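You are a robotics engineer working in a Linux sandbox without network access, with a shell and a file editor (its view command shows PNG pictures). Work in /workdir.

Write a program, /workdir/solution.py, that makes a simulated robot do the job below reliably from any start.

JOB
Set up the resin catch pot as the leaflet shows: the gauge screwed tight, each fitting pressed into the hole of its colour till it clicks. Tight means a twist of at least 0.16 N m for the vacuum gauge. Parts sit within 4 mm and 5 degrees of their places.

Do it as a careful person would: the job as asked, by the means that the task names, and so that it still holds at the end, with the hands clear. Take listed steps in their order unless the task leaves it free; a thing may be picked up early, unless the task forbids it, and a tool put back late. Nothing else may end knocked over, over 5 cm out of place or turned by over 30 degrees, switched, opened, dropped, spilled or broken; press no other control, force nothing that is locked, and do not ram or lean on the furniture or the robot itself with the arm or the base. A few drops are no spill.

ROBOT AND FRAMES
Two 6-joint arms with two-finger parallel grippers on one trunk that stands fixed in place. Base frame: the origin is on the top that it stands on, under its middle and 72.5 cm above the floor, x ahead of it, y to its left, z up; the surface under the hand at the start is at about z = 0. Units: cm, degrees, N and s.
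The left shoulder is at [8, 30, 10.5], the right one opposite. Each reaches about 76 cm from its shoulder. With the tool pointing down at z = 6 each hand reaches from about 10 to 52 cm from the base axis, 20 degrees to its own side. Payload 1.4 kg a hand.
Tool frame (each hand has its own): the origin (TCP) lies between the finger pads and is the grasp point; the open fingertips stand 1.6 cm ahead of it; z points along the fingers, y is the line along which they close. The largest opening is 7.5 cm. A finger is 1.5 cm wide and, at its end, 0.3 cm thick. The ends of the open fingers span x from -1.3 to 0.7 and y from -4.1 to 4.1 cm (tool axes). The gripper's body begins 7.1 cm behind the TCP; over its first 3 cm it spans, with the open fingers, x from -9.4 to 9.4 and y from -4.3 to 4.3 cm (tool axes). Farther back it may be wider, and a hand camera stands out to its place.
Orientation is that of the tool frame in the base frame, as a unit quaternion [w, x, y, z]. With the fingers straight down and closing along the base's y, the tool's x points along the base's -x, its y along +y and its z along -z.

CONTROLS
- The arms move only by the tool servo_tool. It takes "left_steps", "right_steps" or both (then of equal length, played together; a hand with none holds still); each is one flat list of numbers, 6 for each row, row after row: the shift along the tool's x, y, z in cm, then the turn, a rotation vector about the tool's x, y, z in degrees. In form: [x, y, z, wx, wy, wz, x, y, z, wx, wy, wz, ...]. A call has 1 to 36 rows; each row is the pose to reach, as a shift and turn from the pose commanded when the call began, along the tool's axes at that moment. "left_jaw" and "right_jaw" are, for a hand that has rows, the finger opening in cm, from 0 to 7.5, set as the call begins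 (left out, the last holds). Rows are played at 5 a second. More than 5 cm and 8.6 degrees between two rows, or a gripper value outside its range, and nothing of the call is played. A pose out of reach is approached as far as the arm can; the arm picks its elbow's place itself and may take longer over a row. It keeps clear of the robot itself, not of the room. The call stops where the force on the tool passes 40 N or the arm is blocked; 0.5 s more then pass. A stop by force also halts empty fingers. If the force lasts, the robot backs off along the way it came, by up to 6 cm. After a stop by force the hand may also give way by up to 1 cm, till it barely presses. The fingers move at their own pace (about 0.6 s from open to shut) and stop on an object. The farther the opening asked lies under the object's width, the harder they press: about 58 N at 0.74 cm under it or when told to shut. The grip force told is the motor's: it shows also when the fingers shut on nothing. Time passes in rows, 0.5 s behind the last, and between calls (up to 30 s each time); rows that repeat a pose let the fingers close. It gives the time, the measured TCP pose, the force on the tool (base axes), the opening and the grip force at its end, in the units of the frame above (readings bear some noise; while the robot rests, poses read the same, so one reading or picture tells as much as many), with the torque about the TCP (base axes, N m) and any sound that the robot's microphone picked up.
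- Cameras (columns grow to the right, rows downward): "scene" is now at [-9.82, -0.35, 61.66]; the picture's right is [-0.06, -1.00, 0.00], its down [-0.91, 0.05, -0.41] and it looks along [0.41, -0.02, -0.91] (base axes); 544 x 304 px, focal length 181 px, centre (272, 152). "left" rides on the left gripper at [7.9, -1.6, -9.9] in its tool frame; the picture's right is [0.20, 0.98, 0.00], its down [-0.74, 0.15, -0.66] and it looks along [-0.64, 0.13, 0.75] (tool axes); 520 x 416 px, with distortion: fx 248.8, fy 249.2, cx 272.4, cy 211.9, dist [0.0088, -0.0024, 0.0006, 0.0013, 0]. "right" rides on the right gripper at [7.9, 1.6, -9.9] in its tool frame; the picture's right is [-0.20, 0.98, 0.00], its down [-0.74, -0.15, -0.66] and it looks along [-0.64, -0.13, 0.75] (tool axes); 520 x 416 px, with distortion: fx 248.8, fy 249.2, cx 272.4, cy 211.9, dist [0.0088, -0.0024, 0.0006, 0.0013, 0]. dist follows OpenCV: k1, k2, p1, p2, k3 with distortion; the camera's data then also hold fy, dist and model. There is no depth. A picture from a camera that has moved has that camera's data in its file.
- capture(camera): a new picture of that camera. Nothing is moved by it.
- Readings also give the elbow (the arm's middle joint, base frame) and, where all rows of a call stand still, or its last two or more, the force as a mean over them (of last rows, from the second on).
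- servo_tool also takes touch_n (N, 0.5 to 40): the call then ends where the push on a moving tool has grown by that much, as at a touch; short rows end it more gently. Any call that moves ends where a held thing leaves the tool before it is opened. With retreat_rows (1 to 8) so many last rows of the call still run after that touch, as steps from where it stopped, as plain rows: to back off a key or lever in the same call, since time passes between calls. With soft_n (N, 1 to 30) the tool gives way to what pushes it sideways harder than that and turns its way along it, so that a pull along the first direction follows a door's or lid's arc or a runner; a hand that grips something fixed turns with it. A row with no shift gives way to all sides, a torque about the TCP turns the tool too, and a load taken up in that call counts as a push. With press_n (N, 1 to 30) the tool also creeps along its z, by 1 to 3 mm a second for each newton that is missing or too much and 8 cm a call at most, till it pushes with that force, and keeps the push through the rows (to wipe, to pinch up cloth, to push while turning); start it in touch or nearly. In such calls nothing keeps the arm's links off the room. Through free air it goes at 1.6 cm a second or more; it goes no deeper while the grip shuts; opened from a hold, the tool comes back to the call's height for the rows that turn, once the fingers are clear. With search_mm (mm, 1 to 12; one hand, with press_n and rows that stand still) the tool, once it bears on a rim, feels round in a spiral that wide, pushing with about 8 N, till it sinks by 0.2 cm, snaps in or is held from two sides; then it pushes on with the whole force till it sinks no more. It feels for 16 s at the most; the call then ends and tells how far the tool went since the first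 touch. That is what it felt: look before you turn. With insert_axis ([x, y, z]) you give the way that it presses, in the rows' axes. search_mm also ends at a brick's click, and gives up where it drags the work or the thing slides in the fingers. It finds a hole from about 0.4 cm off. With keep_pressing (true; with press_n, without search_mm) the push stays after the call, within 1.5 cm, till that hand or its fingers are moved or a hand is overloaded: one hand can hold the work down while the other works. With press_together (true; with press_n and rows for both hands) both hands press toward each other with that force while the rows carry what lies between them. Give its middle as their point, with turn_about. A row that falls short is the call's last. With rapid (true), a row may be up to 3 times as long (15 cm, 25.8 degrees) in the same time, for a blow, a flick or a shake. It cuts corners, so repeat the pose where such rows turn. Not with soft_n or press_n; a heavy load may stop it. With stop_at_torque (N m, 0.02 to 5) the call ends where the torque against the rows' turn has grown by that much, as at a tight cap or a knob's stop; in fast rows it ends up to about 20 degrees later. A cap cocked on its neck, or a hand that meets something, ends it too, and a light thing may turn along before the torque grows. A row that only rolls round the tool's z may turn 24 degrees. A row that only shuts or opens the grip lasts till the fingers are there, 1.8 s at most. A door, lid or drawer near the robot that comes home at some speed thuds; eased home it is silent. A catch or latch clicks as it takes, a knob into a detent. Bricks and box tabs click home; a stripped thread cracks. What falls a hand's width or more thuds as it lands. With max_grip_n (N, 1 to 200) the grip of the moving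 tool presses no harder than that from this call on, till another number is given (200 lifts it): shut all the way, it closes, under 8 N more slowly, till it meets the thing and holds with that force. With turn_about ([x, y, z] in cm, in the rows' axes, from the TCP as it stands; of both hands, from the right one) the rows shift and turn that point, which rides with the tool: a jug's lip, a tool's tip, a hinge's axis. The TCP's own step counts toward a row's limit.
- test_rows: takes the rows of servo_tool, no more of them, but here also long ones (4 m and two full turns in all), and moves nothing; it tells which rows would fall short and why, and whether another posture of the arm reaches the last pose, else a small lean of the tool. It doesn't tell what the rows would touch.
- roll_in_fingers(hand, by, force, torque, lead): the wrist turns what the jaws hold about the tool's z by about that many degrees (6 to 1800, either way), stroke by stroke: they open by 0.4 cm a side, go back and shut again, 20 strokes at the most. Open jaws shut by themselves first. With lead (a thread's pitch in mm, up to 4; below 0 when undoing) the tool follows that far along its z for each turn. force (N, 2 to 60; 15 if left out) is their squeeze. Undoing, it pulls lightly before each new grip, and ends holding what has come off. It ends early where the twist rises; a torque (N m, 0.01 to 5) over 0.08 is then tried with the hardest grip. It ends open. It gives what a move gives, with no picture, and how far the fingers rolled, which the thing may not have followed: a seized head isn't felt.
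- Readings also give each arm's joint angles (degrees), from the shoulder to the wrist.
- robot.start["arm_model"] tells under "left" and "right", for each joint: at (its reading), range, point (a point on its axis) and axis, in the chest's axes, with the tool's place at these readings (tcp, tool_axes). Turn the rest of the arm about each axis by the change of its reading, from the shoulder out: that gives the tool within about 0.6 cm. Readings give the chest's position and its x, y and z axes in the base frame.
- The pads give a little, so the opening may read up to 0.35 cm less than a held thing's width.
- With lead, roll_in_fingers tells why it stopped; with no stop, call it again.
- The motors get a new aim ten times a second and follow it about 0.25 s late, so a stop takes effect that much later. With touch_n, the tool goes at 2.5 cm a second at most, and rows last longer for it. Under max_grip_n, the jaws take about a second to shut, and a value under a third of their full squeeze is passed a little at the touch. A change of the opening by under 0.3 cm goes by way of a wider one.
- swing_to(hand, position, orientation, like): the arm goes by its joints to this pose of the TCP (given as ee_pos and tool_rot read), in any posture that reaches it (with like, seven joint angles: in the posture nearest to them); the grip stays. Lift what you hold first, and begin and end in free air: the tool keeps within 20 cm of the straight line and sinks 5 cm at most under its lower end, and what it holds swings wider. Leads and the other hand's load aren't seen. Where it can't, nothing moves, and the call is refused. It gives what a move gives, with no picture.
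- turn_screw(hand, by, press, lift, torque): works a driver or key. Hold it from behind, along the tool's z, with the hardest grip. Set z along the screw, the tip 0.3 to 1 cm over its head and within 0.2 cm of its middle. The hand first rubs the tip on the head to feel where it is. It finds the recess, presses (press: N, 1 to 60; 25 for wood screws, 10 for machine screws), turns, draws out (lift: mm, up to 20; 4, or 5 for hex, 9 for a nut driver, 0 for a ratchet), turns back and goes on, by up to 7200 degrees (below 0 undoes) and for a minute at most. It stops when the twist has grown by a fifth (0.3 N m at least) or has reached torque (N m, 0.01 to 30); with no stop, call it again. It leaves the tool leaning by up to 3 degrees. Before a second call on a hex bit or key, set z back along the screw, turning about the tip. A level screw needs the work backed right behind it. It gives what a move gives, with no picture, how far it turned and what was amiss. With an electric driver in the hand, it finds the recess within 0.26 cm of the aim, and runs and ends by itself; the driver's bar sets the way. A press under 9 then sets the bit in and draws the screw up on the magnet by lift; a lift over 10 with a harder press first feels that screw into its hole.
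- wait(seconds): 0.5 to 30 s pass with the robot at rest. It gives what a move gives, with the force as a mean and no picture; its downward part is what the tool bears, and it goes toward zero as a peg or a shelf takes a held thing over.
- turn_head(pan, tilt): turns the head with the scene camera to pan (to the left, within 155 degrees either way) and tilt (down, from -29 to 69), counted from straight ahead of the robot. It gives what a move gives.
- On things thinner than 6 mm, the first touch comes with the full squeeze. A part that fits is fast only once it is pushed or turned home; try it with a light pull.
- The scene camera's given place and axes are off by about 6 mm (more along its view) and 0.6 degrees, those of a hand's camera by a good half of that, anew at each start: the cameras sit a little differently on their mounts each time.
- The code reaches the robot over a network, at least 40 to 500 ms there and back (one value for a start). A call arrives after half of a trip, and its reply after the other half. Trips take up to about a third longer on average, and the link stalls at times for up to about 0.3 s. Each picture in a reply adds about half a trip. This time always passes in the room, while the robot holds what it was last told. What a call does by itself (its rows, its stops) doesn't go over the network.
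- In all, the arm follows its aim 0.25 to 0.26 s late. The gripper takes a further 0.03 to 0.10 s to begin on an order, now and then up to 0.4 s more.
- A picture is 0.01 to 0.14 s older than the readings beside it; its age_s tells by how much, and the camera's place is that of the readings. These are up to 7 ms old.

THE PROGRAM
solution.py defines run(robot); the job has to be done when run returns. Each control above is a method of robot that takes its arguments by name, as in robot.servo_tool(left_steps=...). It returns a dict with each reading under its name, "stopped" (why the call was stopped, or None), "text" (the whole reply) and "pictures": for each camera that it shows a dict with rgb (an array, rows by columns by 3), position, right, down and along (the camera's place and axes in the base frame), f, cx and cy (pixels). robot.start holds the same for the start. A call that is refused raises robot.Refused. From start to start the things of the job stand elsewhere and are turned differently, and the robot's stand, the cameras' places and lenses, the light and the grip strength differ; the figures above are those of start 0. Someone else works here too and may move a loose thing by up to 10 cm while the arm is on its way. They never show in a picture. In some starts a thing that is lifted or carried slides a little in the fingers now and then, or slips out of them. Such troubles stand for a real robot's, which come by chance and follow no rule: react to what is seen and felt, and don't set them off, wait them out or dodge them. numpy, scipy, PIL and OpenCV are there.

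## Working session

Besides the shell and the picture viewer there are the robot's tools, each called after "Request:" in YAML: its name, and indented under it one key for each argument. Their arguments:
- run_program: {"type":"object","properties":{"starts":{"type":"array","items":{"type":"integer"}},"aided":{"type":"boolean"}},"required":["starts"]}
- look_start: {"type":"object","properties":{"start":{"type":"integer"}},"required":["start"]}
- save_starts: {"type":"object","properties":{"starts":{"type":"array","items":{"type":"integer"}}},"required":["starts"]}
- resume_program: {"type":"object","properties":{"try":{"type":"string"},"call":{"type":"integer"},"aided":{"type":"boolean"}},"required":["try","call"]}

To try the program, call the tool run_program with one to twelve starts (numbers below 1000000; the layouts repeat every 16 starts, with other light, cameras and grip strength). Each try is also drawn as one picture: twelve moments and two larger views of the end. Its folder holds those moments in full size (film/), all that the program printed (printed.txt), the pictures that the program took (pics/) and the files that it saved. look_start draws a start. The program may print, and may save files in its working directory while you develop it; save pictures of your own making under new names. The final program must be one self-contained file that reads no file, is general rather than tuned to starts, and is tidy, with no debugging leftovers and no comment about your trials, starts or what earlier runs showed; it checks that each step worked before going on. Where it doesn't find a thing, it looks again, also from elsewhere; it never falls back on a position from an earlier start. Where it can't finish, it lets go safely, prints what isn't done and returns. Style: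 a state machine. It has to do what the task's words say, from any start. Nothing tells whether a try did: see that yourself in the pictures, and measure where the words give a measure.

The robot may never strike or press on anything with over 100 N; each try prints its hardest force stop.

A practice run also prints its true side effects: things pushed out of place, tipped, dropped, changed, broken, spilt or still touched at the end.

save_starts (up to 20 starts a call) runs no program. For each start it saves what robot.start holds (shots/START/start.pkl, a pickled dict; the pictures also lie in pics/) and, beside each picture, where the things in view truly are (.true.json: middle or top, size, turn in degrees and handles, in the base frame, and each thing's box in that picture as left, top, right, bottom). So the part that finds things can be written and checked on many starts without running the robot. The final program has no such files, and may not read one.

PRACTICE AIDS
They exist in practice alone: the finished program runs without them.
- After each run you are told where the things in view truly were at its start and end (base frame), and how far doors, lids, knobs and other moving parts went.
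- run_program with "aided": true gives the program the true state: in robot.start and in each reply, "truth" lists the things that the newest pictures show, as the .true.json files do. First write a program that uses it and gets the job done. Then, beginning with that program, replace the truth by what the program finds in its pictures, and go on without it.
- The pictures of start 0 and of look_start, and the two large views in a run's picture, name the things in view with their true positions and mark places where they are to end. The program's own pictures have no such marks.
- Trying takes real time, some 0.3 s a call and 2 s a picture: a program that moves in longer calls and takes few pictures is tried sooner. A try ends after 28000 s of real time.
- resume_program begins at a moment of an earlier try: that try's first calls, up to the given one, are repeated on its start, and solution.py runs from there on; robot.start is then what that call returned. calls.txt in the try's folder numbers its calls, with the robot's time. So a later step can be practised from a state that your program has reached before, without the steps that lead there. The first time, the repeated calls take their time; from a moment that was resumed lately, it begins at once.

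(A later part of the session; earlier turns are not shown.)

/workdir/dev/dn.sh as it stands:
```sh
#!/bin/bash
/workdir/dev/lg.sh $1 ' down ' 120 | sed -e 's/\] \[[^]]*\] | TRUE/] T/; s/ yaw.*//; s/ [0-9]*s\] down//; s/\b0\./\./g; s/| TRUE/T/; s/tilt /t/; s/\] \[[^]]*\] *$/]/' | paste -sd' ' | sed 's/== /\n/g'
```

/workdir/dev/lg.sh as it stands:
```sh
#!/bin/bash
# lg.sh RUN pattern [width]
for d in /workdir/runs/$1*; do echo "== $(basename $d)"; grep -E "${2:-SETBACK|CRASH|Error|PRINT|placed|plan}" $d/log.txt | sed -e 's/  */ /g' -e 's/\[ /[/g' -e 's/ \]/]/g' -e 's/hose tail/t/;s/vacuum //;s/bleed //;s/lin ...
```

Request:
run_program:
  starts: [16,21,24,25,27,29,33,39]
  aided: true

```text
start 16: the program ran to its end; ended at 1032 s after 469 calls; force stops 0; side effects: none; picture: runs/021_start16/film.png
truly, at the start (base frame, cm): catch pot middle [25.8, 16.4, 4.3], turned -88.0 degrees; liner cup middle [40.8, 11.1, 3.3], turned -144.0 degrees; rim seal middle [19.7, -2.7, 0.7], turned 24.0 degrees; pot lid middle [40.5, -2.1, 1.7], turned -88.0 degrees; vacuum gauge middle [34.7, -28.4, 2.4], turned -71.0 degrees; hose tail middle [47.7, -17.2, 2.3], turned -96.0 degrees; hose tail middle [13.3, -20.9, 2.3], turned -79.0 degrees; bleed valve middle [55.1, -21.6, 1.8], turned 9.0 degrees; fittings block middle [31.8, -17.5, 0.9], turned -90.0 degrees; balsa core block middle [31.8, -44.5, 1.0], turned -93.0 degrees; leaflet middle [59.5, 13.0, 13.3], turned -90.0 degrees; foam core block middle [20.8, -54.0, 1.0], turned -95.0 degrees; plywood hard point middle [9.8, -44.5, 1.0], turned -94.0 degrees; cover nut middle [22.8, 60.0, 1.2], turned -90.0 degrees; light cover middle [36.8, 66.0, 1.0], turned -90.0 degrees; plywood hard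 point middle [9.8, -54.0, 1.0], turned -86.0 degrees
truly, at the end (base frame, cm): catch pot middle [25.8, 16.4, 4.3], turned -88.0 degrees; liner cup middle [25.9, 16.3, 4.2], turned -143.0 degrees; rim seal middle [25.9, 16.4, 8.3], turned 40.0 degrees; pot lid middle [26.0, 16.5, 10.0], turned -88.0 degrees; vacuum gauge middle [26.0, 16.5, 13.0], turned 5.0 degrees; hose tail middle [25.0, 21.2, 11.2], turned -115.0 degrees; hose tail middle [25.2, 11.8, 11.2], turned 14.0 degrees; bleed valve middle [30.8, 16.6, 10.7], turned 161.0 degrees; foam core block middle [20.8, -54.0, 1.0], turned -95.0 degrees; foam core block middle [20.8, -44.5, 1.0], turned -85.0 degrees; balsa core block middle [31.8, -54.0, 1.0], turned -87.0 degrees; balsa core block middle [31.8, -44.5, 1.0], turned -93.0 degrees; plywood hard point middle [9.8, -54.0, 1.0], turned -86.0 degrees; plywood hard point middle [9.8, -44.5, 1.0], turned -94.0 degrees; light cover middle [36.8, 66.0, 1.0], turned -90.0 degrees; fittings block middle [31.8, -17.5, 0.9], turned -90.0 degrees

start 21: the program ran to its end; ended at 708 s after 388 calls; force stops 0; side effects: none; picture: runs/021_start21/film.png
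truly, at the start (base frame, cm): catch pot middle [41.8, 7.5, 4.3], turned 87.0 degrees; liner cup middle [27.2, 3.6, 3.3], turned -79.0 degrees; rim seal middle [20.6, -10.0, 0.7], turned 88.0 degrees; pot lid middle [44.4, -12.2, 1.7], turned -95.0 degrees; vacuum gauge middle [58.1, -29.3, 2.4], turned 155.0 degrees; hose tail middle [50.8, -26.3, 2.3], turned 59.0 degrees; hose tail middle [25.9, 12.1, 2.3], turned -116.0 degrees; bleed valve middle [29.9, -34.2, 1.8], turned -113.0 degrees; fittings block middle [36.8, -27.5, 0.9], turned -90.0 degrees; balsa core block middle [36.8, -54.5, 1.0], turned -93.0 degrees; light cover middle [41.8, 56.0, 1.0], turned -90.0 degrees; foam core block middle [25.8, -54.5, 1.0], turned -85.0 degrees; leaflet middle [64.6, 7.1, 13.3], turned -90.0 degrees; cover nut middle [27.8, 62.0, 1.2], turned -90.0 degrees; balsa core block middle [36.8, -64.0, 1.0], turned -87.0 degrees; plywood hard point middle [14.8, -54.5, 1.0], turned -94.0 degrees
truly, at the end (base frame, cm): catch pot middle [41.8, 7.5, 4.3], turned 87.0 degrees; liner cup middle [41.8, 7.5, 4.2], turned -55.0 degrees; rim seal middle [41.9, 7.5, 8.3], turned 129.0 degrees; pot lid middle [41.7, 7.6, 10.0], turned 87.0 degrees; vacuum gauge middle [41.7, 7.6, 13.0], turned -179.0 degrees; hose tail middle [42.3, 2.8, 11.2], turned 130.0 degrees; hose tail middle [42.8, 12.3, 11.2], turned -105.0 degrees; bleed valve middle [36.9, 7.9, 10.7], turned -148.0 degrees; foam core block middle [25.8, -54.5, 1.0], turned -85.0 degrees; cover nut middle [27.8, 50.0, 1.2], turned -90.0 degrees; cover nut middle [29.8, 56.0, 1.2], turned -90.0 degrees; plywood hard point middle [14.8, -54.5, 1.0], turned -94.0 degrees; balsa core block middle [36.8, -54.5, 1.0],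 turned -93.0 degrees; foam core block middle [25.8, -64.0, 1.0], turned -95.0 degrees; plywood hard point middle [14.8, -64.0, 1.0], turned -86.0 degrees; balsa core block middle [36.8, -64.0, 1.0], turned -87.0 degrees

start 24: the program ran to its end; ended at 774 s after 422 calls; force stops 0; side effects: none; picture: runs/021_start24/film.png
truly, at the start (base frame, cm): catch pot middle [26.0, 16.3, 4.3], turned 96.0 degrees; liner cup middle [28.8, 29.3, 3.3], turned 174.0 degrees; rim seal middle [24.8, -8.0, 0.7], turned -90.0 degrees; pot lid middle [41.0, -5.6, 1.7], turned -91.0 degrees; vacuum gauge middle [37.8, -21.3, 2.4], turned 101.0 degrees; hose tail middle [50.1, -30.5, 2.3], turned 166.0 degrees; hose tail middle [9.1, 9.5, 2.3], turned -91.0 degrees; bleed valve middle [55.1, -25.7, 1.8], turned 126.0 degrees; fittings block middle [24.9, -24.0, 0.9], turned -89.0 degrees; balsa core block middle [31.8, -49.5, 1.0], turned -93.0 degrees; leaflet middle [59.5, 8.0, 13.3], turned -90.0 degrees; foam core block middle [20.8, -49.5, 1.0], turned -85.0 degrees; cover nut middle [22.8, 55.0, 1.2], turned -90.0 degrees; balsa core block middle [31.8, -59.0, 1.0], turned -87.0 degrees; light cover middle [36.8, 61.0, 1.0], turned -90.0 degrees; cover nut middle [24.8, 61.0, 1.2], turned -90.0 degrees
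truly, at the end (base frame, cm): catch pot middle [26.0, 16.3, 4.3], turned 95.0 degrees; liner cup middle [25.9, 16.4, 4.2], turned 89.0 degrees; rim seal middle [26.0, 16.4, 8.3], turned -55.0 degrees; pot lid middle [26.0, 16.6, 10.0], turned 95.0 degrees; vacuum gauge middle [26.0, 16.6, 13.0], turned 54.0 degrees; hose tail middle [27.3, 12.0, 11.2], turned -100.0 degrees; hose tail middle [26.4, 21.4, 11.2], turned -72.0 degrees; bleed valve middle [21.3, 16.1, 10.7], turned 145.0 degrees; foam core block middle [20.8, -49.5, 1.0], turned -85.0 degrees; balsa core block middle [31.8, -49.5, 1.0], turned -93.0 degrees; foam core block middle [20.8, -59.0, 1.0], turned -95.0 degrees; balsa core block middle [31.8, -59.0, 1.0], turned -87.0 degrees; plywood hard point middle [9.8, -59.0, 1.0], turned -86.0 degrees; light cover middle [36.8, 61.0, 1.0], turned -90.0 degrees; fittings block middle [24.9, -24.0, 0.9], turned -89.0 degrees

start 25: the program ran to its end; ended at 698 s after 369 calls; force stops 0; side effects: none; picture: runs/021_start25/film.png
truly, at the start (base frame, cm): catch pot middle [32.8, 17.3, 4.3], turned -127.0 degrees; liner cup middle [24.1, 34.8, 3.3], turned -157.0 degrees; rim seal middle [22.3, -3.5, 0.7], turned -95.0 degrees; pot lid middle [41.3, -3.0, 1.7], turned -90.0 degrees; vacuum gauge middle [50.8, -13.7, 1.7], turned -31.0 degrees; hose tail middle [9.5, -11.4, 2.3], turned -19.0 degrees; hose tail middle [38.3, -29.4, 2.3], turned -135.0 degrees; bleed valve middle [16.4, 11.2, 1.8], turned 124.0 degrees; fittings block middle [34.6, -18.5, 0.9], turned -93.0 degrees; balsa core block middle [31.8, -44.5, 1.0], turned -93.0 degrees; leaflet middle [59.8, 15.0, 13.3], turned -91.0 degrees; foam core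 block middle [20.8, -54.0, 1.0], turned -95.0 degrees; plywood hard point middle [9.8, -44.5, 1.0], turned -94.0 degrees; cover nut middle [22.8, 60.0, 1.2], turned -90.0 degrees; light cover middle [36.8, 66.0, 1.0], turned -90.0 degrees; plywood hard point middle [9.8, -54.0, 1.0], turned -86.0 degrees
truly, at the end (base frame, cm): catch pot middle [32.8, 17.2, 4.3], turned -127.0 degrees; liner cup middle [32.6, 17.3, 4.2], turned 118.0 degrees; rim seal middle [32.7, 17.2, 8.3], turned -59.0 degrees; pot lid middle [32.5, 17.3, 10.0], turned -129.0 degrees; vacuum gauge middle [32.5, 17.3, 13.0], turned -119.0 degrees; hose tail middle [34.8, 21.5, 11.2], turned 62.0 degrees; hose tail middle [28.9, 14.2, 11.2], turned -84.0 degrees; bleed valve middle [36.2, 14.3, 10.7], turned -125.0 degrees; foam core block middle [20.8, -44.5, 1.0], turned -85.0 degrees; balsa core block middle [31.8, -54.0, 1.0], turned -87.0 degrees; balsa core block middle [31.8, -44.5, 1.0], turned -93.0 degrees; light cover middle [36.8, 66.0, 1.0], turned -90.0 degrees; fittings block middle [34.6, -18.5, 0.9], turned -94.0 degrees; leaflet middle [51.7, -79.0, 13.3], turned -90.0 degrees

start 27: the program ran to its end; ended at 921 s after 454 calls; force stops 0; side effects: none; picture: runs/021_start27/film.png
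truly, at the start (base frame, cm): catch pot middle [30.3, 19.0, 4.3], turned -108.0 degrees; liner cup middle [8.0, 13.4, 3.3], turned -143.0 degrees; rim seal middle [17.5, -6.6, 0.7], turned 12.0 degrees; pot lid middle [36.3, -8.0, 1.7], turned -90.0 degrees; vacuum gauge middle [54.1, -20.6, 2.4], turned 46.0 degrees; hose tail middle [18.2, -32.5, 2.3], turned 19.0 degrees; hose tail middle [18.1, 11.7, 2.3], turned -92.0 degrees; bleed valve middle [45.0, -23.9, 1.8], turned 125.0 degrees; fittings block middle [26.8, -22.5, 0.9], turned -90.0 degrees; leaflet middle [55.1, 8.1, 13.3], turned -90.0 degrees; balsa core block middle [26.8, -49.5, 1.0], turned -93.0 degrees; foam core block middle [15.8, -49.5, 1.0], turned -85.0 degrees; balsa core block middle [26.8, -59.0, 1.0], turned -87.0 degrees; light cover middle [31.8, 61.0, 1.0], turned -90.0 degrees; cover nut middle [17.8, 55.0, 1.2], turned -90.0 degrees; cover nut middle [19.8, 61.0, 1.2], turned -90.0 degrees
truly, at the end (base frame, cm): catch pot middle [30.3, 19.0, 4.3], turned -109.0 degrees; liner cup middle [30.3, 19.0, 4.2], turned -119.0 degrees; rim seal middle [30.4, 19.0, 8.3], turned 50.0 degrees; pot lid middle [30.5, 19.0, 10.0], turned -110.0 degrees; vacuum gauge middle [30.5, 19.0, 13.0], turned 70.0 degrees; hose tail middle [31.3, 23.7, 11.2], turned -1.0 degrees; hose tail middle [28.1, 14.9, 11.2], turned -82.0 degrees; bleed valve middle [35.0, 17.3, 10.7], turned -151.0 degrees; balsa core block middle [26.8, -49.5, 1.0], turned -93.0 degrees; balsa core block middle [26.8, -59.0, 1.0], turned -87.0 degrees; foam core block middle [15.8, -59.0, 1.0], turned -95.0 degrees; light cover middle [31.8, 61.0, 1.0], turned -90.0 degrees; cover nut middle [17.8, 67.0, 1.2], turned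 -90.0 degrees; plywood hard point middle [4.8, -49.5, 1.0], turned -94.0 degrees; plywood hard point middle [4.8, -59.0, 1.0], turned -86.0 degrees; fittings block middle [26.8, -22.5, 0.9], turned -90.0 degrees

start 29: the program ran to its end; ended at 1024 s after 491 calls; force stops 0; side effects: none; picture: runs/021_start29/film.png
truly, at the start (base frame, cm): catch pot middle [36.8, 22.6, 4.3], turned 18.0 degrees; liner cup middle [18.2, 14.1, 3.3], turned -119.0 degrees; rim seal middle [18.6, -8.5, 0.7], turned -104.0 degrees; pot lid middle [38.6, -1.4, 1.7], turned -87.0 degrees; vacuum gauge middle [56.1, -13.5, 1.6], turned 26.0 degrees; hose tail middle [43.2, -31.2, 2.3], turned 140.0 degrees; hose tail middle [32.0, -22.1, 2.3], turned -159.0 degrees; bleed valve middle [37.6, -26.2, 1.8], turned -136.0 degrees; fittings block middle [42.7, -14.7, 0.9], turned -88.0 degrees; balsa core block middle [31.8, -44.5, 1.0], turned -93.0 degrees; leaflet middle [58.7, 12.9, 13.3], turned -91.0 degrees; foam core block middle [20.8, -54.0, 1.0], turned -95.0 degrees; plywood hard point middle [9.8, -44.5, 1.0], turned -94.0 degrees; cover nut middle [22.8, 60.0, 1.2], turned -90.0 degrees; light cover middle [36.8, 66.0, 1.0], turned -90.0 degrees; plywood hard point middle [9.8, -54.0, 1.0], turned -86.0 degrees
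truly, at the end (base frame, cm): catch pot middle [36.8, 22.6, 4.3], turned 18.0 degrees; liner cup middle [36.9, 22.6, 4.2], turned -133.0 degrees; rim seal middle [36.9, 22.5, 8.3], turned -46.0 degrees; pot lid middle [37.0, 22.4, 10.0], turned 16.0 degrees; vacuum gauge middle [37.0, 22.4, 13.0], turned -52.0 degrees; hose tail middle [32.7, 20.2, 11.2], turned -72.0 degrees; hose tail middle [41.8, 22.9, 11.2], turned -53.0 degrees; bleed valve middle [35.7, 27.0, 10.7], turned -136.0 degrees; foam core block middle [20.8, -44.5, 1.0], turned -85.0 degrees; balsa core block middle [31.8, -54.0, 1.0], turned -87.0 degrees; cover nut middle [22.8, 60.0, 1.2], turned -90.0 degrees; balsa core block middle [31.8, -44.5, 1.0], turned -93.0 degrees; cover nut middle [24.8, 66.0, 1.2], turned -90.0 degrees; cover nut middle [22.8, 72.0, 1.2], turned -90.0 degrees; light cover middle [36.8, 66.0, 1.0], turned -90.0 degrees; leaflet middle [51.7, -79.0, 13.3], turned -90.0 degrees

start 33: the program ran to its end; ended at 824 s after 464 calls; force stops 0; side effects: none; picture: runs/021_start33/film.png
truly, at the start (base frame, cm): catch pot middle [39.8, 15.9, 4.3], turned -175.0 degrees; liner cup middle [15.7, 12.5, 3.3], turned -42.0 degrees; rim seal middle [16.1, -7.1, 0.7], turned 133.0 degrees; pot lid middle [45.4, -1.5, 1.7], turned -90.0 degrees; vacuum gauge middle [51.2, -30.9, 2.4], turned -155.0 degrees; hose tail middle [50.4, -14.6, 2.3], turned 155.0 degrees; hose tail middle [55.7, -22.4, 2.3], turned -44.0 degrees; bleed valve middle [17.5, -24.5, 1.8], turned -166.0 degrees; fittings block middle [36.8, -22.5, 0.9], turned -90.0 degrees; balsa core block middle [36.8, -49.5, 1.0], turned -93.0 degrees; foam core block middle [25.8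, -49.5, 1.0], turned -85.0 degrees; leaflet middle [64.5, 8.0, 13.3], turned -90.0 degrees; balsa core block middle [36.8, -59.0, 1.0], turned -87.0 degrees; light cover middle [41.8, 61.0, 1.0], turned -90.0 degrees; plywood hard point middle [14.8, -49.5, 1.0], turned -94.0 degrees; foam core block middle [25.8, -59.0, 1.0], turned -95.0 degrees
truly, at the end (base frame, cm): catch pot middle [39.8, 15.8, 4.3], turned -175.0 degrees; liner cup middle [39.7, 15.7, 4.2], turned -51.0 degrees; rim seal middle [39.8, 15.7, 8.3], turned -176.0 degrees; pot lid middle [39.8, 15.7, 10.0], turned -174.0 degrees; vacuum gauge middle [39.8, 15.7, 13.0], turned -75.0 degrees; hose tail middle [44.5, 17.0, 11.2], turned -174.0 degrees; hose tail middle [35.1, 16.0, 11.2], turned 64.0 degrees; bleed valve middle [40.3, 10.9, 10.7], turned -101.0 degrees; foam core block middle [25.8, -49.5, 1.0], turned -85.0 degrees; cover nut middle [27.8, 55.0, 1.2], turned -90.0 degrees; plywood hard point middle [14.8, -49.5, 1.0], turned -94.0 degrees; foam core block middle [25.8, -59.0, 1.0], turned -95.0 degrees; balsa core block middle [36.8, -49.5, 1.0], turned -93.0 degrees; plywood hard point middle [14.8, -59.0, 1.0], turned -86.0 degrees; balsa core block middle [36.8, -59.0, 1.0], turned -87.0 degrees; light cover middle [41.8, 61.0, 1.0], turned -90.0 degrees

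start 39: the program ran to its end; ended at 599 s after 356 calls; force stops 0; side effects: none; picture: runs/021_start39/film.png
truly, at the start (base frame, cm): catch pot middle [37.5, 15.8, 4.3], turned -110.0 degrees; liner cup middle [33.1, 34.0, 3.3], turned 36.0 degrees; rim seal middle [20.5, -3.7, 0.7], turned -82.0 degrees; pot lid middle [41.3, -3.0, 1.7], turned -90.0 degrees; vacuum gauge middle [25.9, -28.1, 2.4], turned 79.0 degrees; hose tail middle [18.4, 9.4, 2.3], turned -50.0 degrees; hose tail middle [46.7, -16.6, 2.3], turned -52.0 degrees; bleed valve middle [7.9, -12.2, 1.8], turned -91.0 degrees; fittings block middle [31.8, -17.5, 0.9], turned -90.0 degrees; balsa core block middle [31.8, -44.5, 1.0], turned -93.0 degrees; leaflet middle [59.5, 13.0, 13.3], turned -90.0 degrees; foam core block middle [20.8, -54.0, 1.0], turned -95.0 degrees; plywood hard point middle [9.8, -44.5, 1.0], turned -94.0 degrees; cover nut middle [22.8, 60.0, 1.2], turned -90.0 degrees; light cover middle [36.8, 66.0, 1.0], turned -90.0 degrees; plywood hard point middle [9.8, -54.0, 1.0], turned -86.0 degrees
truly, at the end (base frame, cm): catch pot middle [37.5, 15.8, 4.3], turned -110.0 degrees; liner cup middle [37.6, 15.8, 4.2], turned 2.0 degrees; rim seal middle [37.4, 15.7, 8.3], turned -44.0 degrees; pot lid middle [37.5, 15.6, 10.0], turned -111.0 degrees; vacuum gauge middle [37.5, 15.6, 13.0], turned 133.0 degrees; hose tail middle [38.4, 20.3, 11.2], turned -40.0 degrees; hose tail middle [35.0, 11.5, 11.2], turned -15.0 degrees; bleed valve middle [42.0, 13.9, 10.7], turned 53.0 degrees; foam core block middle [20.8, -54.0, 1.0], turned -95.0 degrees; foam core block middle [20.8, -44.5, 1.0], turned -85.0 degrees; balsa core block middle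 [31.8, -54.0, 1.0], turned -87.0 degrees; balsa core block middle [31.8, -44.5, 1.0], turned -93.0 degrees; light cover middle [36.8, 66.0, 1.0], turned -90.0 degrees; fittings block middle [31.8, -17.5, 0.9], turned -90.0 degrees; leaflet middle [51.7, -79.0, 13.3], turned -90.0 degrees
```

```bash
cd /workdir && ls && cat build.sh && wc -l src/*.py && dev/lg.sh 021 'SETBACK|CRASH|PRINT|skew|heard: [^s]' ; dev/dn.sh 021; grep "NO WAY" tmp/t6.txt | head -20
```

```text
__pycache__
build.sh
cache
dev
pics
runs
shots
solution.py
src
start0
tmp
#!/bin/bash
# build.sh dev [exp.py] | final
cd /workdir
join(){ for f in "$@"; do cat $f; echo; echo; done; }
if [ "$1" = final ]; then join src/*.py | grep -v '#DBG' | sed -e :a -e '/^\n*$/{$d;N;ba' -e '}' > solution.py
else (echo "def run(robot): pass"; join src/*.py dev/hooks.py) > dev/lib.py; [ "$1" = lib ] || join src/*.py $2 dev/hooks.py > solution.py; fi
python3 -m py_compile solution.py
   147 src/00_head.py
   104 src/10_kin.py
   225 src/20_arm.py
   266 src/30_view.py
   233 src/40_shapes.py
   125 src/50_find.py
   169 src/55_bench.py
   236 src/60_plan.py
   288 src/65_skills.py
   253 src/70_job.py
  2046 total
== 021_start16
[79 188s] SETBACK the seal is not where it was
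[267 614s] skew 0.95 0.31 1087.0 | TRUE [0.1 0.2 -0.01] tilt 0 yaw -1 sup -88
[320 723s] SETBACK the left arm was stopped: out of reach
[384 840s] SETBACK the fingers have missed the red t
[390 856s] SETBACK the red t is not where it was
== 021_start21
[310 582s] skew 0.41 0.29 1087.0 | TRUE [-0.1 0.1 -0.01] tilt 0 yaw 0 sup 85
== 021_start24
[164 300s] SETBACK the gauge is not where it was
[337 631s] skew 0.49 0.34 1089.5 | TRUE [0. 0.3 -0.01] tilt 0 yaw 1 sup 94
== 021_start25
[129 251s] REPLY servo_tool None ['heard: thud']
[130 251s] SETBACK the gauge is not where it was
[291 569s] skew 0.33 0.34 1089.5 | TRUE [-0.3 0.1 -0.01] tilt 0 yaw -2 sup -127
== 021_start27
[100 221s] SETBACK the seal does not sit in its place
[321 671s] skew 0.77 0.32 1087.0 | TRUE [0.1 -0. -0.01] tilt 0 yaw -1 sup -109
== 021_start29
[341 772s] skew 0.52 0.34 1089.5 | TRUE [0.2 -0.2 -0.01] tilt 0 yaw -1 sup 17
[346 783s] SETBACK the valve is not where it was
== 021_start33
[297 557s] skew 2.03 0.33 1089.5 | TRUE [0.1 -0. -0.01] tilt 0 yaw 0 sup -176
[314 584s] skew 1.16 0.32 1094.5 | TRUE [-0. -0.1 -0.01] tilt 0 yaw 0 sup -176
== 021_start39
[281 483s] skew 1.14 0.33 1104.0 | TRUE [-0. -0.2 -0.01] tilt 0 yaw -1 sup -110

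021_start16 [72 cup [-.06 -. .04] T [.1 -.1 .02] t0 [108 seal [-.04 .14 .07] T [. . .2] t2 [132 lid [-.1 .06 -.01] T [.1 .1 -.01] t0 [157 gauge [.06 .08 .05] T [. . .1] t1 [309 valve [-.09 -.06 .63] T [. .03 .5] t0 [369 blue t click T [-.03 .05 .] t1 [464 red t click T [.1 . .] t1 
021_start21 [72 cup [-.01 -.06 -.01] T [-. -.1 .02] t0 [98 seal [.01 .03 .34] T [.1 -. .39] t3 [143 lid [-.06 .04 -.06] T [. . -.01] t1 [166 gauge [.25 .17 -.03] T [. .1 .] t0 [330 valve [.03 .02 .57] T [-.01 .05 .5] t1 [359 blue t click T [.02 .02 .] t1 [383 red t click T [.01 -.04 .] t1 
021_start24 [74 cup [-.19 .14 .01] T [-.1 .1 .12] t1 [99 seal [-.08 .03 .09] T [-.1 . .1] t1 [150 lid [.04 .02 .04] T [.1 .1 -.01] t0 [197 gauge [-.01 .11 .59] T [. .1 .5] t0 [206 gauge [-.05 -.03 .07] T [. . .1] t1 [357 valve [.01 -.01 .59] T [.08 -.08 .5] t0 [391 blue t click T [.08 .02 .] t1 [417 red t click T [.06 .04 .] t0 
021_start25 [71 cup [-.09 -.05 -.08] T [-.2 . .02] t1 [95 seal [.03 -. .04] T [-. -.1 .2] t1 [122 lid [-.14 .01 -.01] T [-.1 -.1 -.01] t1 [179 gauge [.13 -.02 -.] T [.1 -. .] t1 [310 valve [.05 -.03 .48] T [-.03 .02 .5] t1 [340 blue t click T [.02 .05 .] t0 [363 red t [.05 -.04 .06] T [-.03 .1 .] t1 
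021_start27 [71 cup [-.1 -.04 .05] T [. . .02] t0 [96 seal [-.03 -.03 .4] T [.1 -. .39] t3 [121 seal [-.1 -.01 .52] T [.1 -. .39] t4 [128 seal [.04 .06 .62] T [.3 .1 .5] t5 [136 seal [-.05 -.01 .25] T [.1 -. .2] t2 [159 lid [-.03 .01 .14] T [.1 -. .09] t1 [208 gauge [-.05 .01 .11] T [. . .] t0 [366 valve [-.12 -.02 .56] T [-.01 .04 .5] t1 [393 blue t click T [. .06 .] t1 [443 red t [.1 -.15 1.24] T [.06 -.33 1.] t1 [449 red t click T [.07 -.03 .] t1 
021_start29 [119 cup [.01 -.01 -.03] T [.1 -. .02] t0 [143 seal [.03 -.04 .06] T [.1 -. .2] t2 [166 lid [-.01 .06 .12] T [.2 -.1 -.01] t0 [220 gauge [.23 -.01 -.07] T [. . .] t0 [395 valve [-.02 .01 .55] T [.02 -.01 .5] t1 [441 blue t click T [-.07 -. .] t1 [486 red t click T [.11 -.1 .] t1 
021_start33 [74 cup [-.01 -.11 .] T [-.1 -.1 .02] t1 [99 seal [-.17 .07 .04] T [-.1 . .2] t1 [121 lid [.13 .03 .] T [.1 -. -.01] t1 [167 gauge [.17 -.03 -.06] T [. . .] t0 [357 valve [.01 -.03 .54] T [-. -.03 .5] t0 [410 blue t [.06 .01 .07] T [-.01 -.03 .1] t1 [459 red t click T [.09 -.03 .] t1 
021_start39 [71 cup [-.02 . .03] T [.1 -. .02] t1 [94 seal [.03 -.03 -.03] T [-.1 . .1] t1 [119 lid [.07 -.03 .06] T [.1 -.1 .09] t1 [166 gauge [.1 -.02 .03] T [.1 -. .1] t1 [302 valve [.11 -.04 .52] T [.02 .02 .5] t0 [329 blue t click T [-.03 .01 .] t0 [351 red t click T [-.02 -.01 .] t1
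6 red hose tail [24. -7.] 180 gap 6.0 NO WAY 9s
7 red hose tail [25.  4.] 180 gap 6.0 NO WAY 28s
7 blue hose tail [ 42. -24.] 180 gap 1.7 NO WAY 12s
10 red hose tail [ 27. -34.] 180 gap 3.6 NO WAY 14s
2 red hose tail [ 29. -45.] 180 gap 6.0 NO WAY 12s
10 blue hose tail [ 13. -12.] 180 gap 6.0 NO WAY 14s
2 red hose tail [ 28. -43.] 180 gap 4.9 NO WAY 12s
15 red hose tail [ 65. -36.] 180 gap 6.0 NO WAY 10s
14 blue hose tail [ 18. -23.] 180 gap 5.9 NO WAY 9s
3 red hose tail [45. 11.] 180 gap 3.9 NO WAY 10s
2 red hose tail [ 23. -45.] 180 gap 5.5 NO WAY 10s
7 red hose tail [13. 10.] 180 gap 6.0 NO WAY 10s
10 red hose tail [ 25. -25.] 180 gap 4.5 NO WAY 10s
1 blue hose tail [ 65. -23.] 180 gap 6.0 NO WAY 10s
15 blue hose tail [34. -7.] 180 gap 6.0 NO WAY 11s
10 vacuum gauge [ 67. -16.] 180 gap 1.5 NO WAY 18s
7 red hose tail [25.  9.] 180 gap 6.0 NO WAY 11s
1 blue hose tail [ 63. -24.] 180 gap 6.0 NO WAY 13s
```

```bash
cd /workdir && for d in runs/021_start*; do echo $d $(grep -c "heard: snap" $d/log.txt) $(cat $d/printed.txt | head -3); done; wc -l tmp/t6.txt; grep -c " 180 " tmp/t6.txt; grep " 180 " tmp/t6.txt | grep -v "NO WAY" | head -30; cat src/00_head.py src/10_kin.py
```

```text
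runs/021_start16 3
runs/021_start21 3
runs/021_start24 3
runs/021_start25 3
runs/021_start27 3
runs/021_start29 3
runs/021_start33 3
runs/021_start39 3
191 tmp/t6.txt
38
14 bleed valve [ 45. -12.] 180 gap 6.0 left lean -135 cost 20 11s
14 bleed valve [ 38. -11.] 180 gap 6.0 left lean -135 cost 20 11s
3 vacuum gauge [ 65. -27.] 180 gap 4.8 right lean -135 cost 13 7s
2 vacuum gauge [ 25. -24.] 180 gap 5.8 right lean 150 cost 11 6s
2 vacuum gauge [ 16. -22.] 180 gap 3.1 right lean 150 cost 11 7s
10 bleed valve [ 33. -21.] 180 gap 3.9 right lean -135 cost 20 13s
2 bleed valve [36. -3.] 180 gap 6.0 right lean -135 cost 21 10s
13 bleed valve [ 39. -23.] 180 gap 3.2 right lean -135 cost 21 12s
3 vacuum gauge [ 62. -25.] 180 gap 6.0 right lean -135 cost 13 7s
6 vacuum gauge [ 50. -27.] 180 gap 6.0 right lean -138 cost 15 8s
15 bleed valve [ 34. -43.] 180 gap 5.5 right lean -135 cost 21 9s
10 bleed valve [ 21. -18.] 180 gap 6.0 left lean -135 cost 20 11s
4 vacuum gauge [ 51. -19.] 180 gap 3.1 right lean 148 cost 11 7s
2 vacuum gauge [ 29. -20.] 180 gap 6.0 right lean 150 cost 11 7s
12 bleed valve [ 31. -15.] 180 gap 3.3 left lean -135 cost 20 11s
15 bleed valve [ 35. -41.] 180 gap 3.4 right lean -135 cost 21 9s
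14 bleed valve [ 44. -10.] 180 gap 6.0 left lean -135 cost 20 10s
3 vacuum gauge [ 57. -22.] 180 gap 6.0 right lean 148 cost 11 7s
4 bleed valve [ 21. -30.] 180 gap 5.6 left lean -135 cost 20 11s
14 bleed valve [ 48. -22.] 180 gap 3.4 right lean 148 cost 20 10s
"""Sets up the resin catch pot: liner cup, rim seal, lid, vacuum gauge, three fittings.

Lengths are in cm, angles in degrees, forces in N, all in the robot's base frame.
"""
import itertools
import re
from collections import Counter
from contextlib import suppress
from dataclasses import dataclass
from functools import cached_property

import cv2
import numpy as np
from scipy import ndimage, sparse
from scipy.linalg import block_diag
from scipy.sparse.csgraph import connected_components
from scipy.spatial import KDTree
from scipy.spatial.transform import Rotation


class Setback(Exception):
    """A step did not work and may be tried again."""


class Lost(Setback):
    """A thing is not where it was."""

    def __init__(self, name):
        super().__init__(f"the {name} is not where it was")
        self.name = name


# ---------------------------------------------------------------- geometry

UP = np.array([0.0, 0.0, 1.0])
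FINGERS_DOWN = np.diag([-1.0, 1.0, -1.0])
norm = np.linalg.norm


def unit(v):
    return v / np.maximum(norm(v, axis=-1, keepdims=True), 1e-9)


def about_axis(index, angle):
    """Rotation matrices about a coordinate axis."""
    c, s = np.cos(np.radians(angle)), np.sin(np.radians(angle))
    i, j = (index + 1) % 3, (index + 2) % 3
    m = np.zeros(np.shape(angle) + (3, 3))
    m[..., index, index] = 1
    m[..., i, i] = m[..., j, j] = c
    m[..., i, j], m[..., j, i] = -s, s
    return m


def rot_x(angle):
    return about_axis(0, angle)


def rot_y(angle):
    return about_axis(1, angle)


def rot_z(angle):
    return about_axis(2, angle)


def rotation(vector):
    return Rotation.from_rotvec(vector, degrees=True).as_matrix()


def turn_of(matrix):
    return Rotation.from_matrix(matrix).as_rotvec(degrees=True)


def angle_between(a, b):
    return np.degrees(np.arccos(np.clip(unit(a) @ unit(b), -1, 1)))


def aligning(a, b):
    """The smallest rotation that takes direction a to direction b."""
    return rotation(unit(np.cross(a, b)) * angle_between(a, b))


def across(axis):
    """Two unit vectors square to an axis and to each other."""
    first = unit(np.cross(axis, np.eye(3)[np.argmin(np.abs(axis))]))
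    return first, np.cross(axis, first)


def heading(v):
    return np.degrees(np.arctan2(v[..., 1], v[..., 0]))


def level(angle):
    """The horizontal unit vector of a heading."""
    return rot_z(angle)[..., 0]


def wrapped(angle):
    return (angle + 180) % 360 - 180


def skew(v):
    return np.cross(np.eye(3), v[..., None, :])


def attitude(yaw, pitch, roll=0.0):
    """Tool axes with the fingers leaning by pitch from straight down toward the heading yaw."""
    return rot_z(yaw) @ rot_y(-pitch) @ FINGERS_DOWN @ rot_z(roll)


@dataclass
class Pose:
    """A place p and axes R; both may also be stacks."""
    p: np.ndarray
    R: np.ndarray

    def __getitem__(self, index):
        return Pose(self.p[index], self.R[index])

    def __matmul__(self, other):
        return Pose(self.p + (self.R @ other.p[..., None])[..., 0], self.R @ other.R)

    @property
    def inverse(self):
        return Pose(-self.p @ self.R, self.R.T)

    def at(self, local):
        return self.p + self.R @ np.asarray(local, float)

    def local(self, points):
        return (points - self.p) @ self.R

    def shifted(self, shift):
        return Pose(self.p + shift, self.R)

    def turned(self, matrix, centre):
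        return Pose(centre + (self.p - centre) @ matrix.T, matrix @ self.R)

    def toward(self, other, shares):
        """The poses at these shares of the straight way to another."""
        shares = np.asarray(shares)[:, None]
        return Pose(self.p + shares * (other.p - self.p), rotation(shares * turn_of(other.R @ self.R.T)) @ self.R)

    def gap(self, other):
        """Distance and angle to another pose."""
        return norm(other.p - self.p), norm(turn_of(other.R @ self.R.T))
# ---------------------------------------------------------------- kinematics

SIDE = {"left": 1, "right": -1}
LOWEST = np.array([-148.0, -88, -88, -178, -88, -118])
HIGHEST = np.array([148.0, 118, 85, -2, 88, 118])
STRETCHED = -60.0       # the elbow's angle beyond which the arm is too straight to be steered well
JOINT_AXES = (2, 1, 1, 1, 0, 2)
LINKS = np.array([[2, 0, 0], [0, 0, 26.4], [24.5, 0, 6], [0, 0, -7.4], [0, 0, 0], [-4.4, 0, -16.63]])
LINK_WEIGHTS = np.array([0, 14.7, 9.8, 4.6, 3.9, 8.8])


def arm_base(side):
    return np.array([6.0, 30.0 * SIDE[side], 10.5])


def chain(side, q):
    """Tool pose, joint places and joint axes for joint angles q (or a stack of them)."""
    p, R = np.broadcast_to(arm_base(side), q.shape[:-1] + (3,)), np.eye(3)
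    places, axes = [], []
    for joint, index in enumerate(JOINT_AXES):
        R = R @ about_axis(index, q[..., joint])
        places.append(p)
        axes.append(R[..., index])
        p = p + R @ LINKS[joint]
    return Pose(p, R @ FINGERS_DOWN), np.stack(places, -2), np.stack(axes, -2)


def forward(side, q):
    return chain(side, q)[0]


def inverse(side, pose):
    """Joint angles for a tool pose (or a stack of them); NaN where it is out of reach."""
    wrist = pose.at(LINKS[5]) - arm_base(side)
    swivel = heading(wrist)
    m = rot_z(-swivel) @ pose.R @ FINGERS_DOWN
    pitch = np.arctan2(m[..., 0, 2], m[..., 2, 2])
    lean = -np.arcsin(np.clip(m[..., 1, 2], -1, 1))
    roll = np.arctan2(m[..., 1, 0], m[..., 1, 1])
    out = norm(wrist[..., :2], axis=-1) - LINKS[0, 0] - LINKS[3, 2] * np.sin(pitch)
    high = wrist[..., 2] - LINKS[3, 2] * np.cos(pitch)
    upper, fore = norm(LINKS[1]), norm(LINKS[2])
    cosine = (out ** 2 + high ** 2 - upper ** 2 - fore ** 2) / (2 * upper * fore)
    bend = np.arccos(np.where((np.abs(cosine) < 0.985) & (norm(wrist[..., :2], axis=-1) > 9), cosine, np.nan))
    shoulder = np.arctan2(out, high) - np.arctan2(fore * np.sin(bend), upper + fore * np.cos(bend))
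    elbow = bend - np.arctan2(LINKS[2, 0], LINKS[2, 2])
    return np.degrees(np.stack([np.radians(swivel), shoulder, elbow, pitch - shoulder - elbow, lean, roll], -1))


def joint_room(q):
    """How far the joints are from their nearest limit; very negative where there is no solution."""
    return np.nan_to_num(np.minimum(q - LOWEST, HIGHEST - q), nan=-99).min(-1)


def jacobian(side, q, point):
    """Shift (cm) of a point of the hand and turn (degrees) of the hand for a degree of each joint."""
    _, places, axes = chain(side, q)
    return np.vstack([np.radians(np.cross(axes, point - places)).T, axes.T])


def weight_torques(side, q):
    """The torque (N m) of the arm's own weight on each joint."""
    pose, places, axes = chain(side, q)
    ends = np.concatenate([places[..., 1:, :], (places[..., 5, :] + 14 * pose.R[..., 2])[..., None, :]], -2)
    weights = LINK_WEIGHTS[:, None]
    beyond = np.triu(np.ones((6, 6)))
    lever = beyond @ (weights * (places + ends) / 2) - beyond @ weights * places
    return (np.cross(lever, -UP) * axes).sum(-1) / 100


class ArmErrors:
    """How an arm and its camera truly lie against their readings.

    Rows of values: joint offsets, sag under weight, shift and turn of the arm's foot and of the camera's mount.
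    """
    EXPECTED = np.array([[0.0] * 6, [0, 0.03, 0.08, 0.3, 0.45, 0], [0, 0, 0, 0, -0.5, 0], [0.0] * 6])
    SPREAD = np.array([[1.5] * 3 + [2.5] * 3, [0.01, 0.03, 0.05, 0.15, 0.2, 0.01],
                       [0.3, 0.3, 0.3, 1.0, 1.0, 0.01], [0.4] * 3 + [0.35] * 3])
    BACKLASH = np.array([0.17, 0.15, 0.15, 0.15, 0.14, 0.1])

    def __init__(self, side):
        self.side = side
        self.values = self.EXPECTED.copy()

    def joint_errors(self, q, drive, values):
        load = weight_torques(self.side, q)
        leaning = np.tanh(load / 0.15)
        return values[0] + values[1] * load + self.BACKLASH * (leaning - (1 - np.abs(leaning)) * drive)

    def tool(self, q, drive, values=None):
        """The true tool pose at readings q; drive is the way that each joint last turned."""
        values = self.values if values is None else values
        pose = forward(self.side, q + self.joint_errors(q, drive, values))
        return pose.turned(rotation(values[2, 3:]), arm_base(self.side)).shifted(values[2, :3])

    def mount(self, told, values=None):
        slip = (self.values if values is None else values)[3]
        return Pose(told.p + slip[:3], rotation(slip[3:]) @ told.R)

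    def readings_for(self, pose, drive=0.0):
        """What the joints read when the tool truly has this pose."""
        foot = self.values[2]
        true = inverse(self.side, pose.shifted(-foot[:3]).turned(rotation(-foot[3:]), arm_base(self.side)))
        return true - self.joint_errors(true - self.joint_errors(true, drive, self.values), drive, self.values)
```

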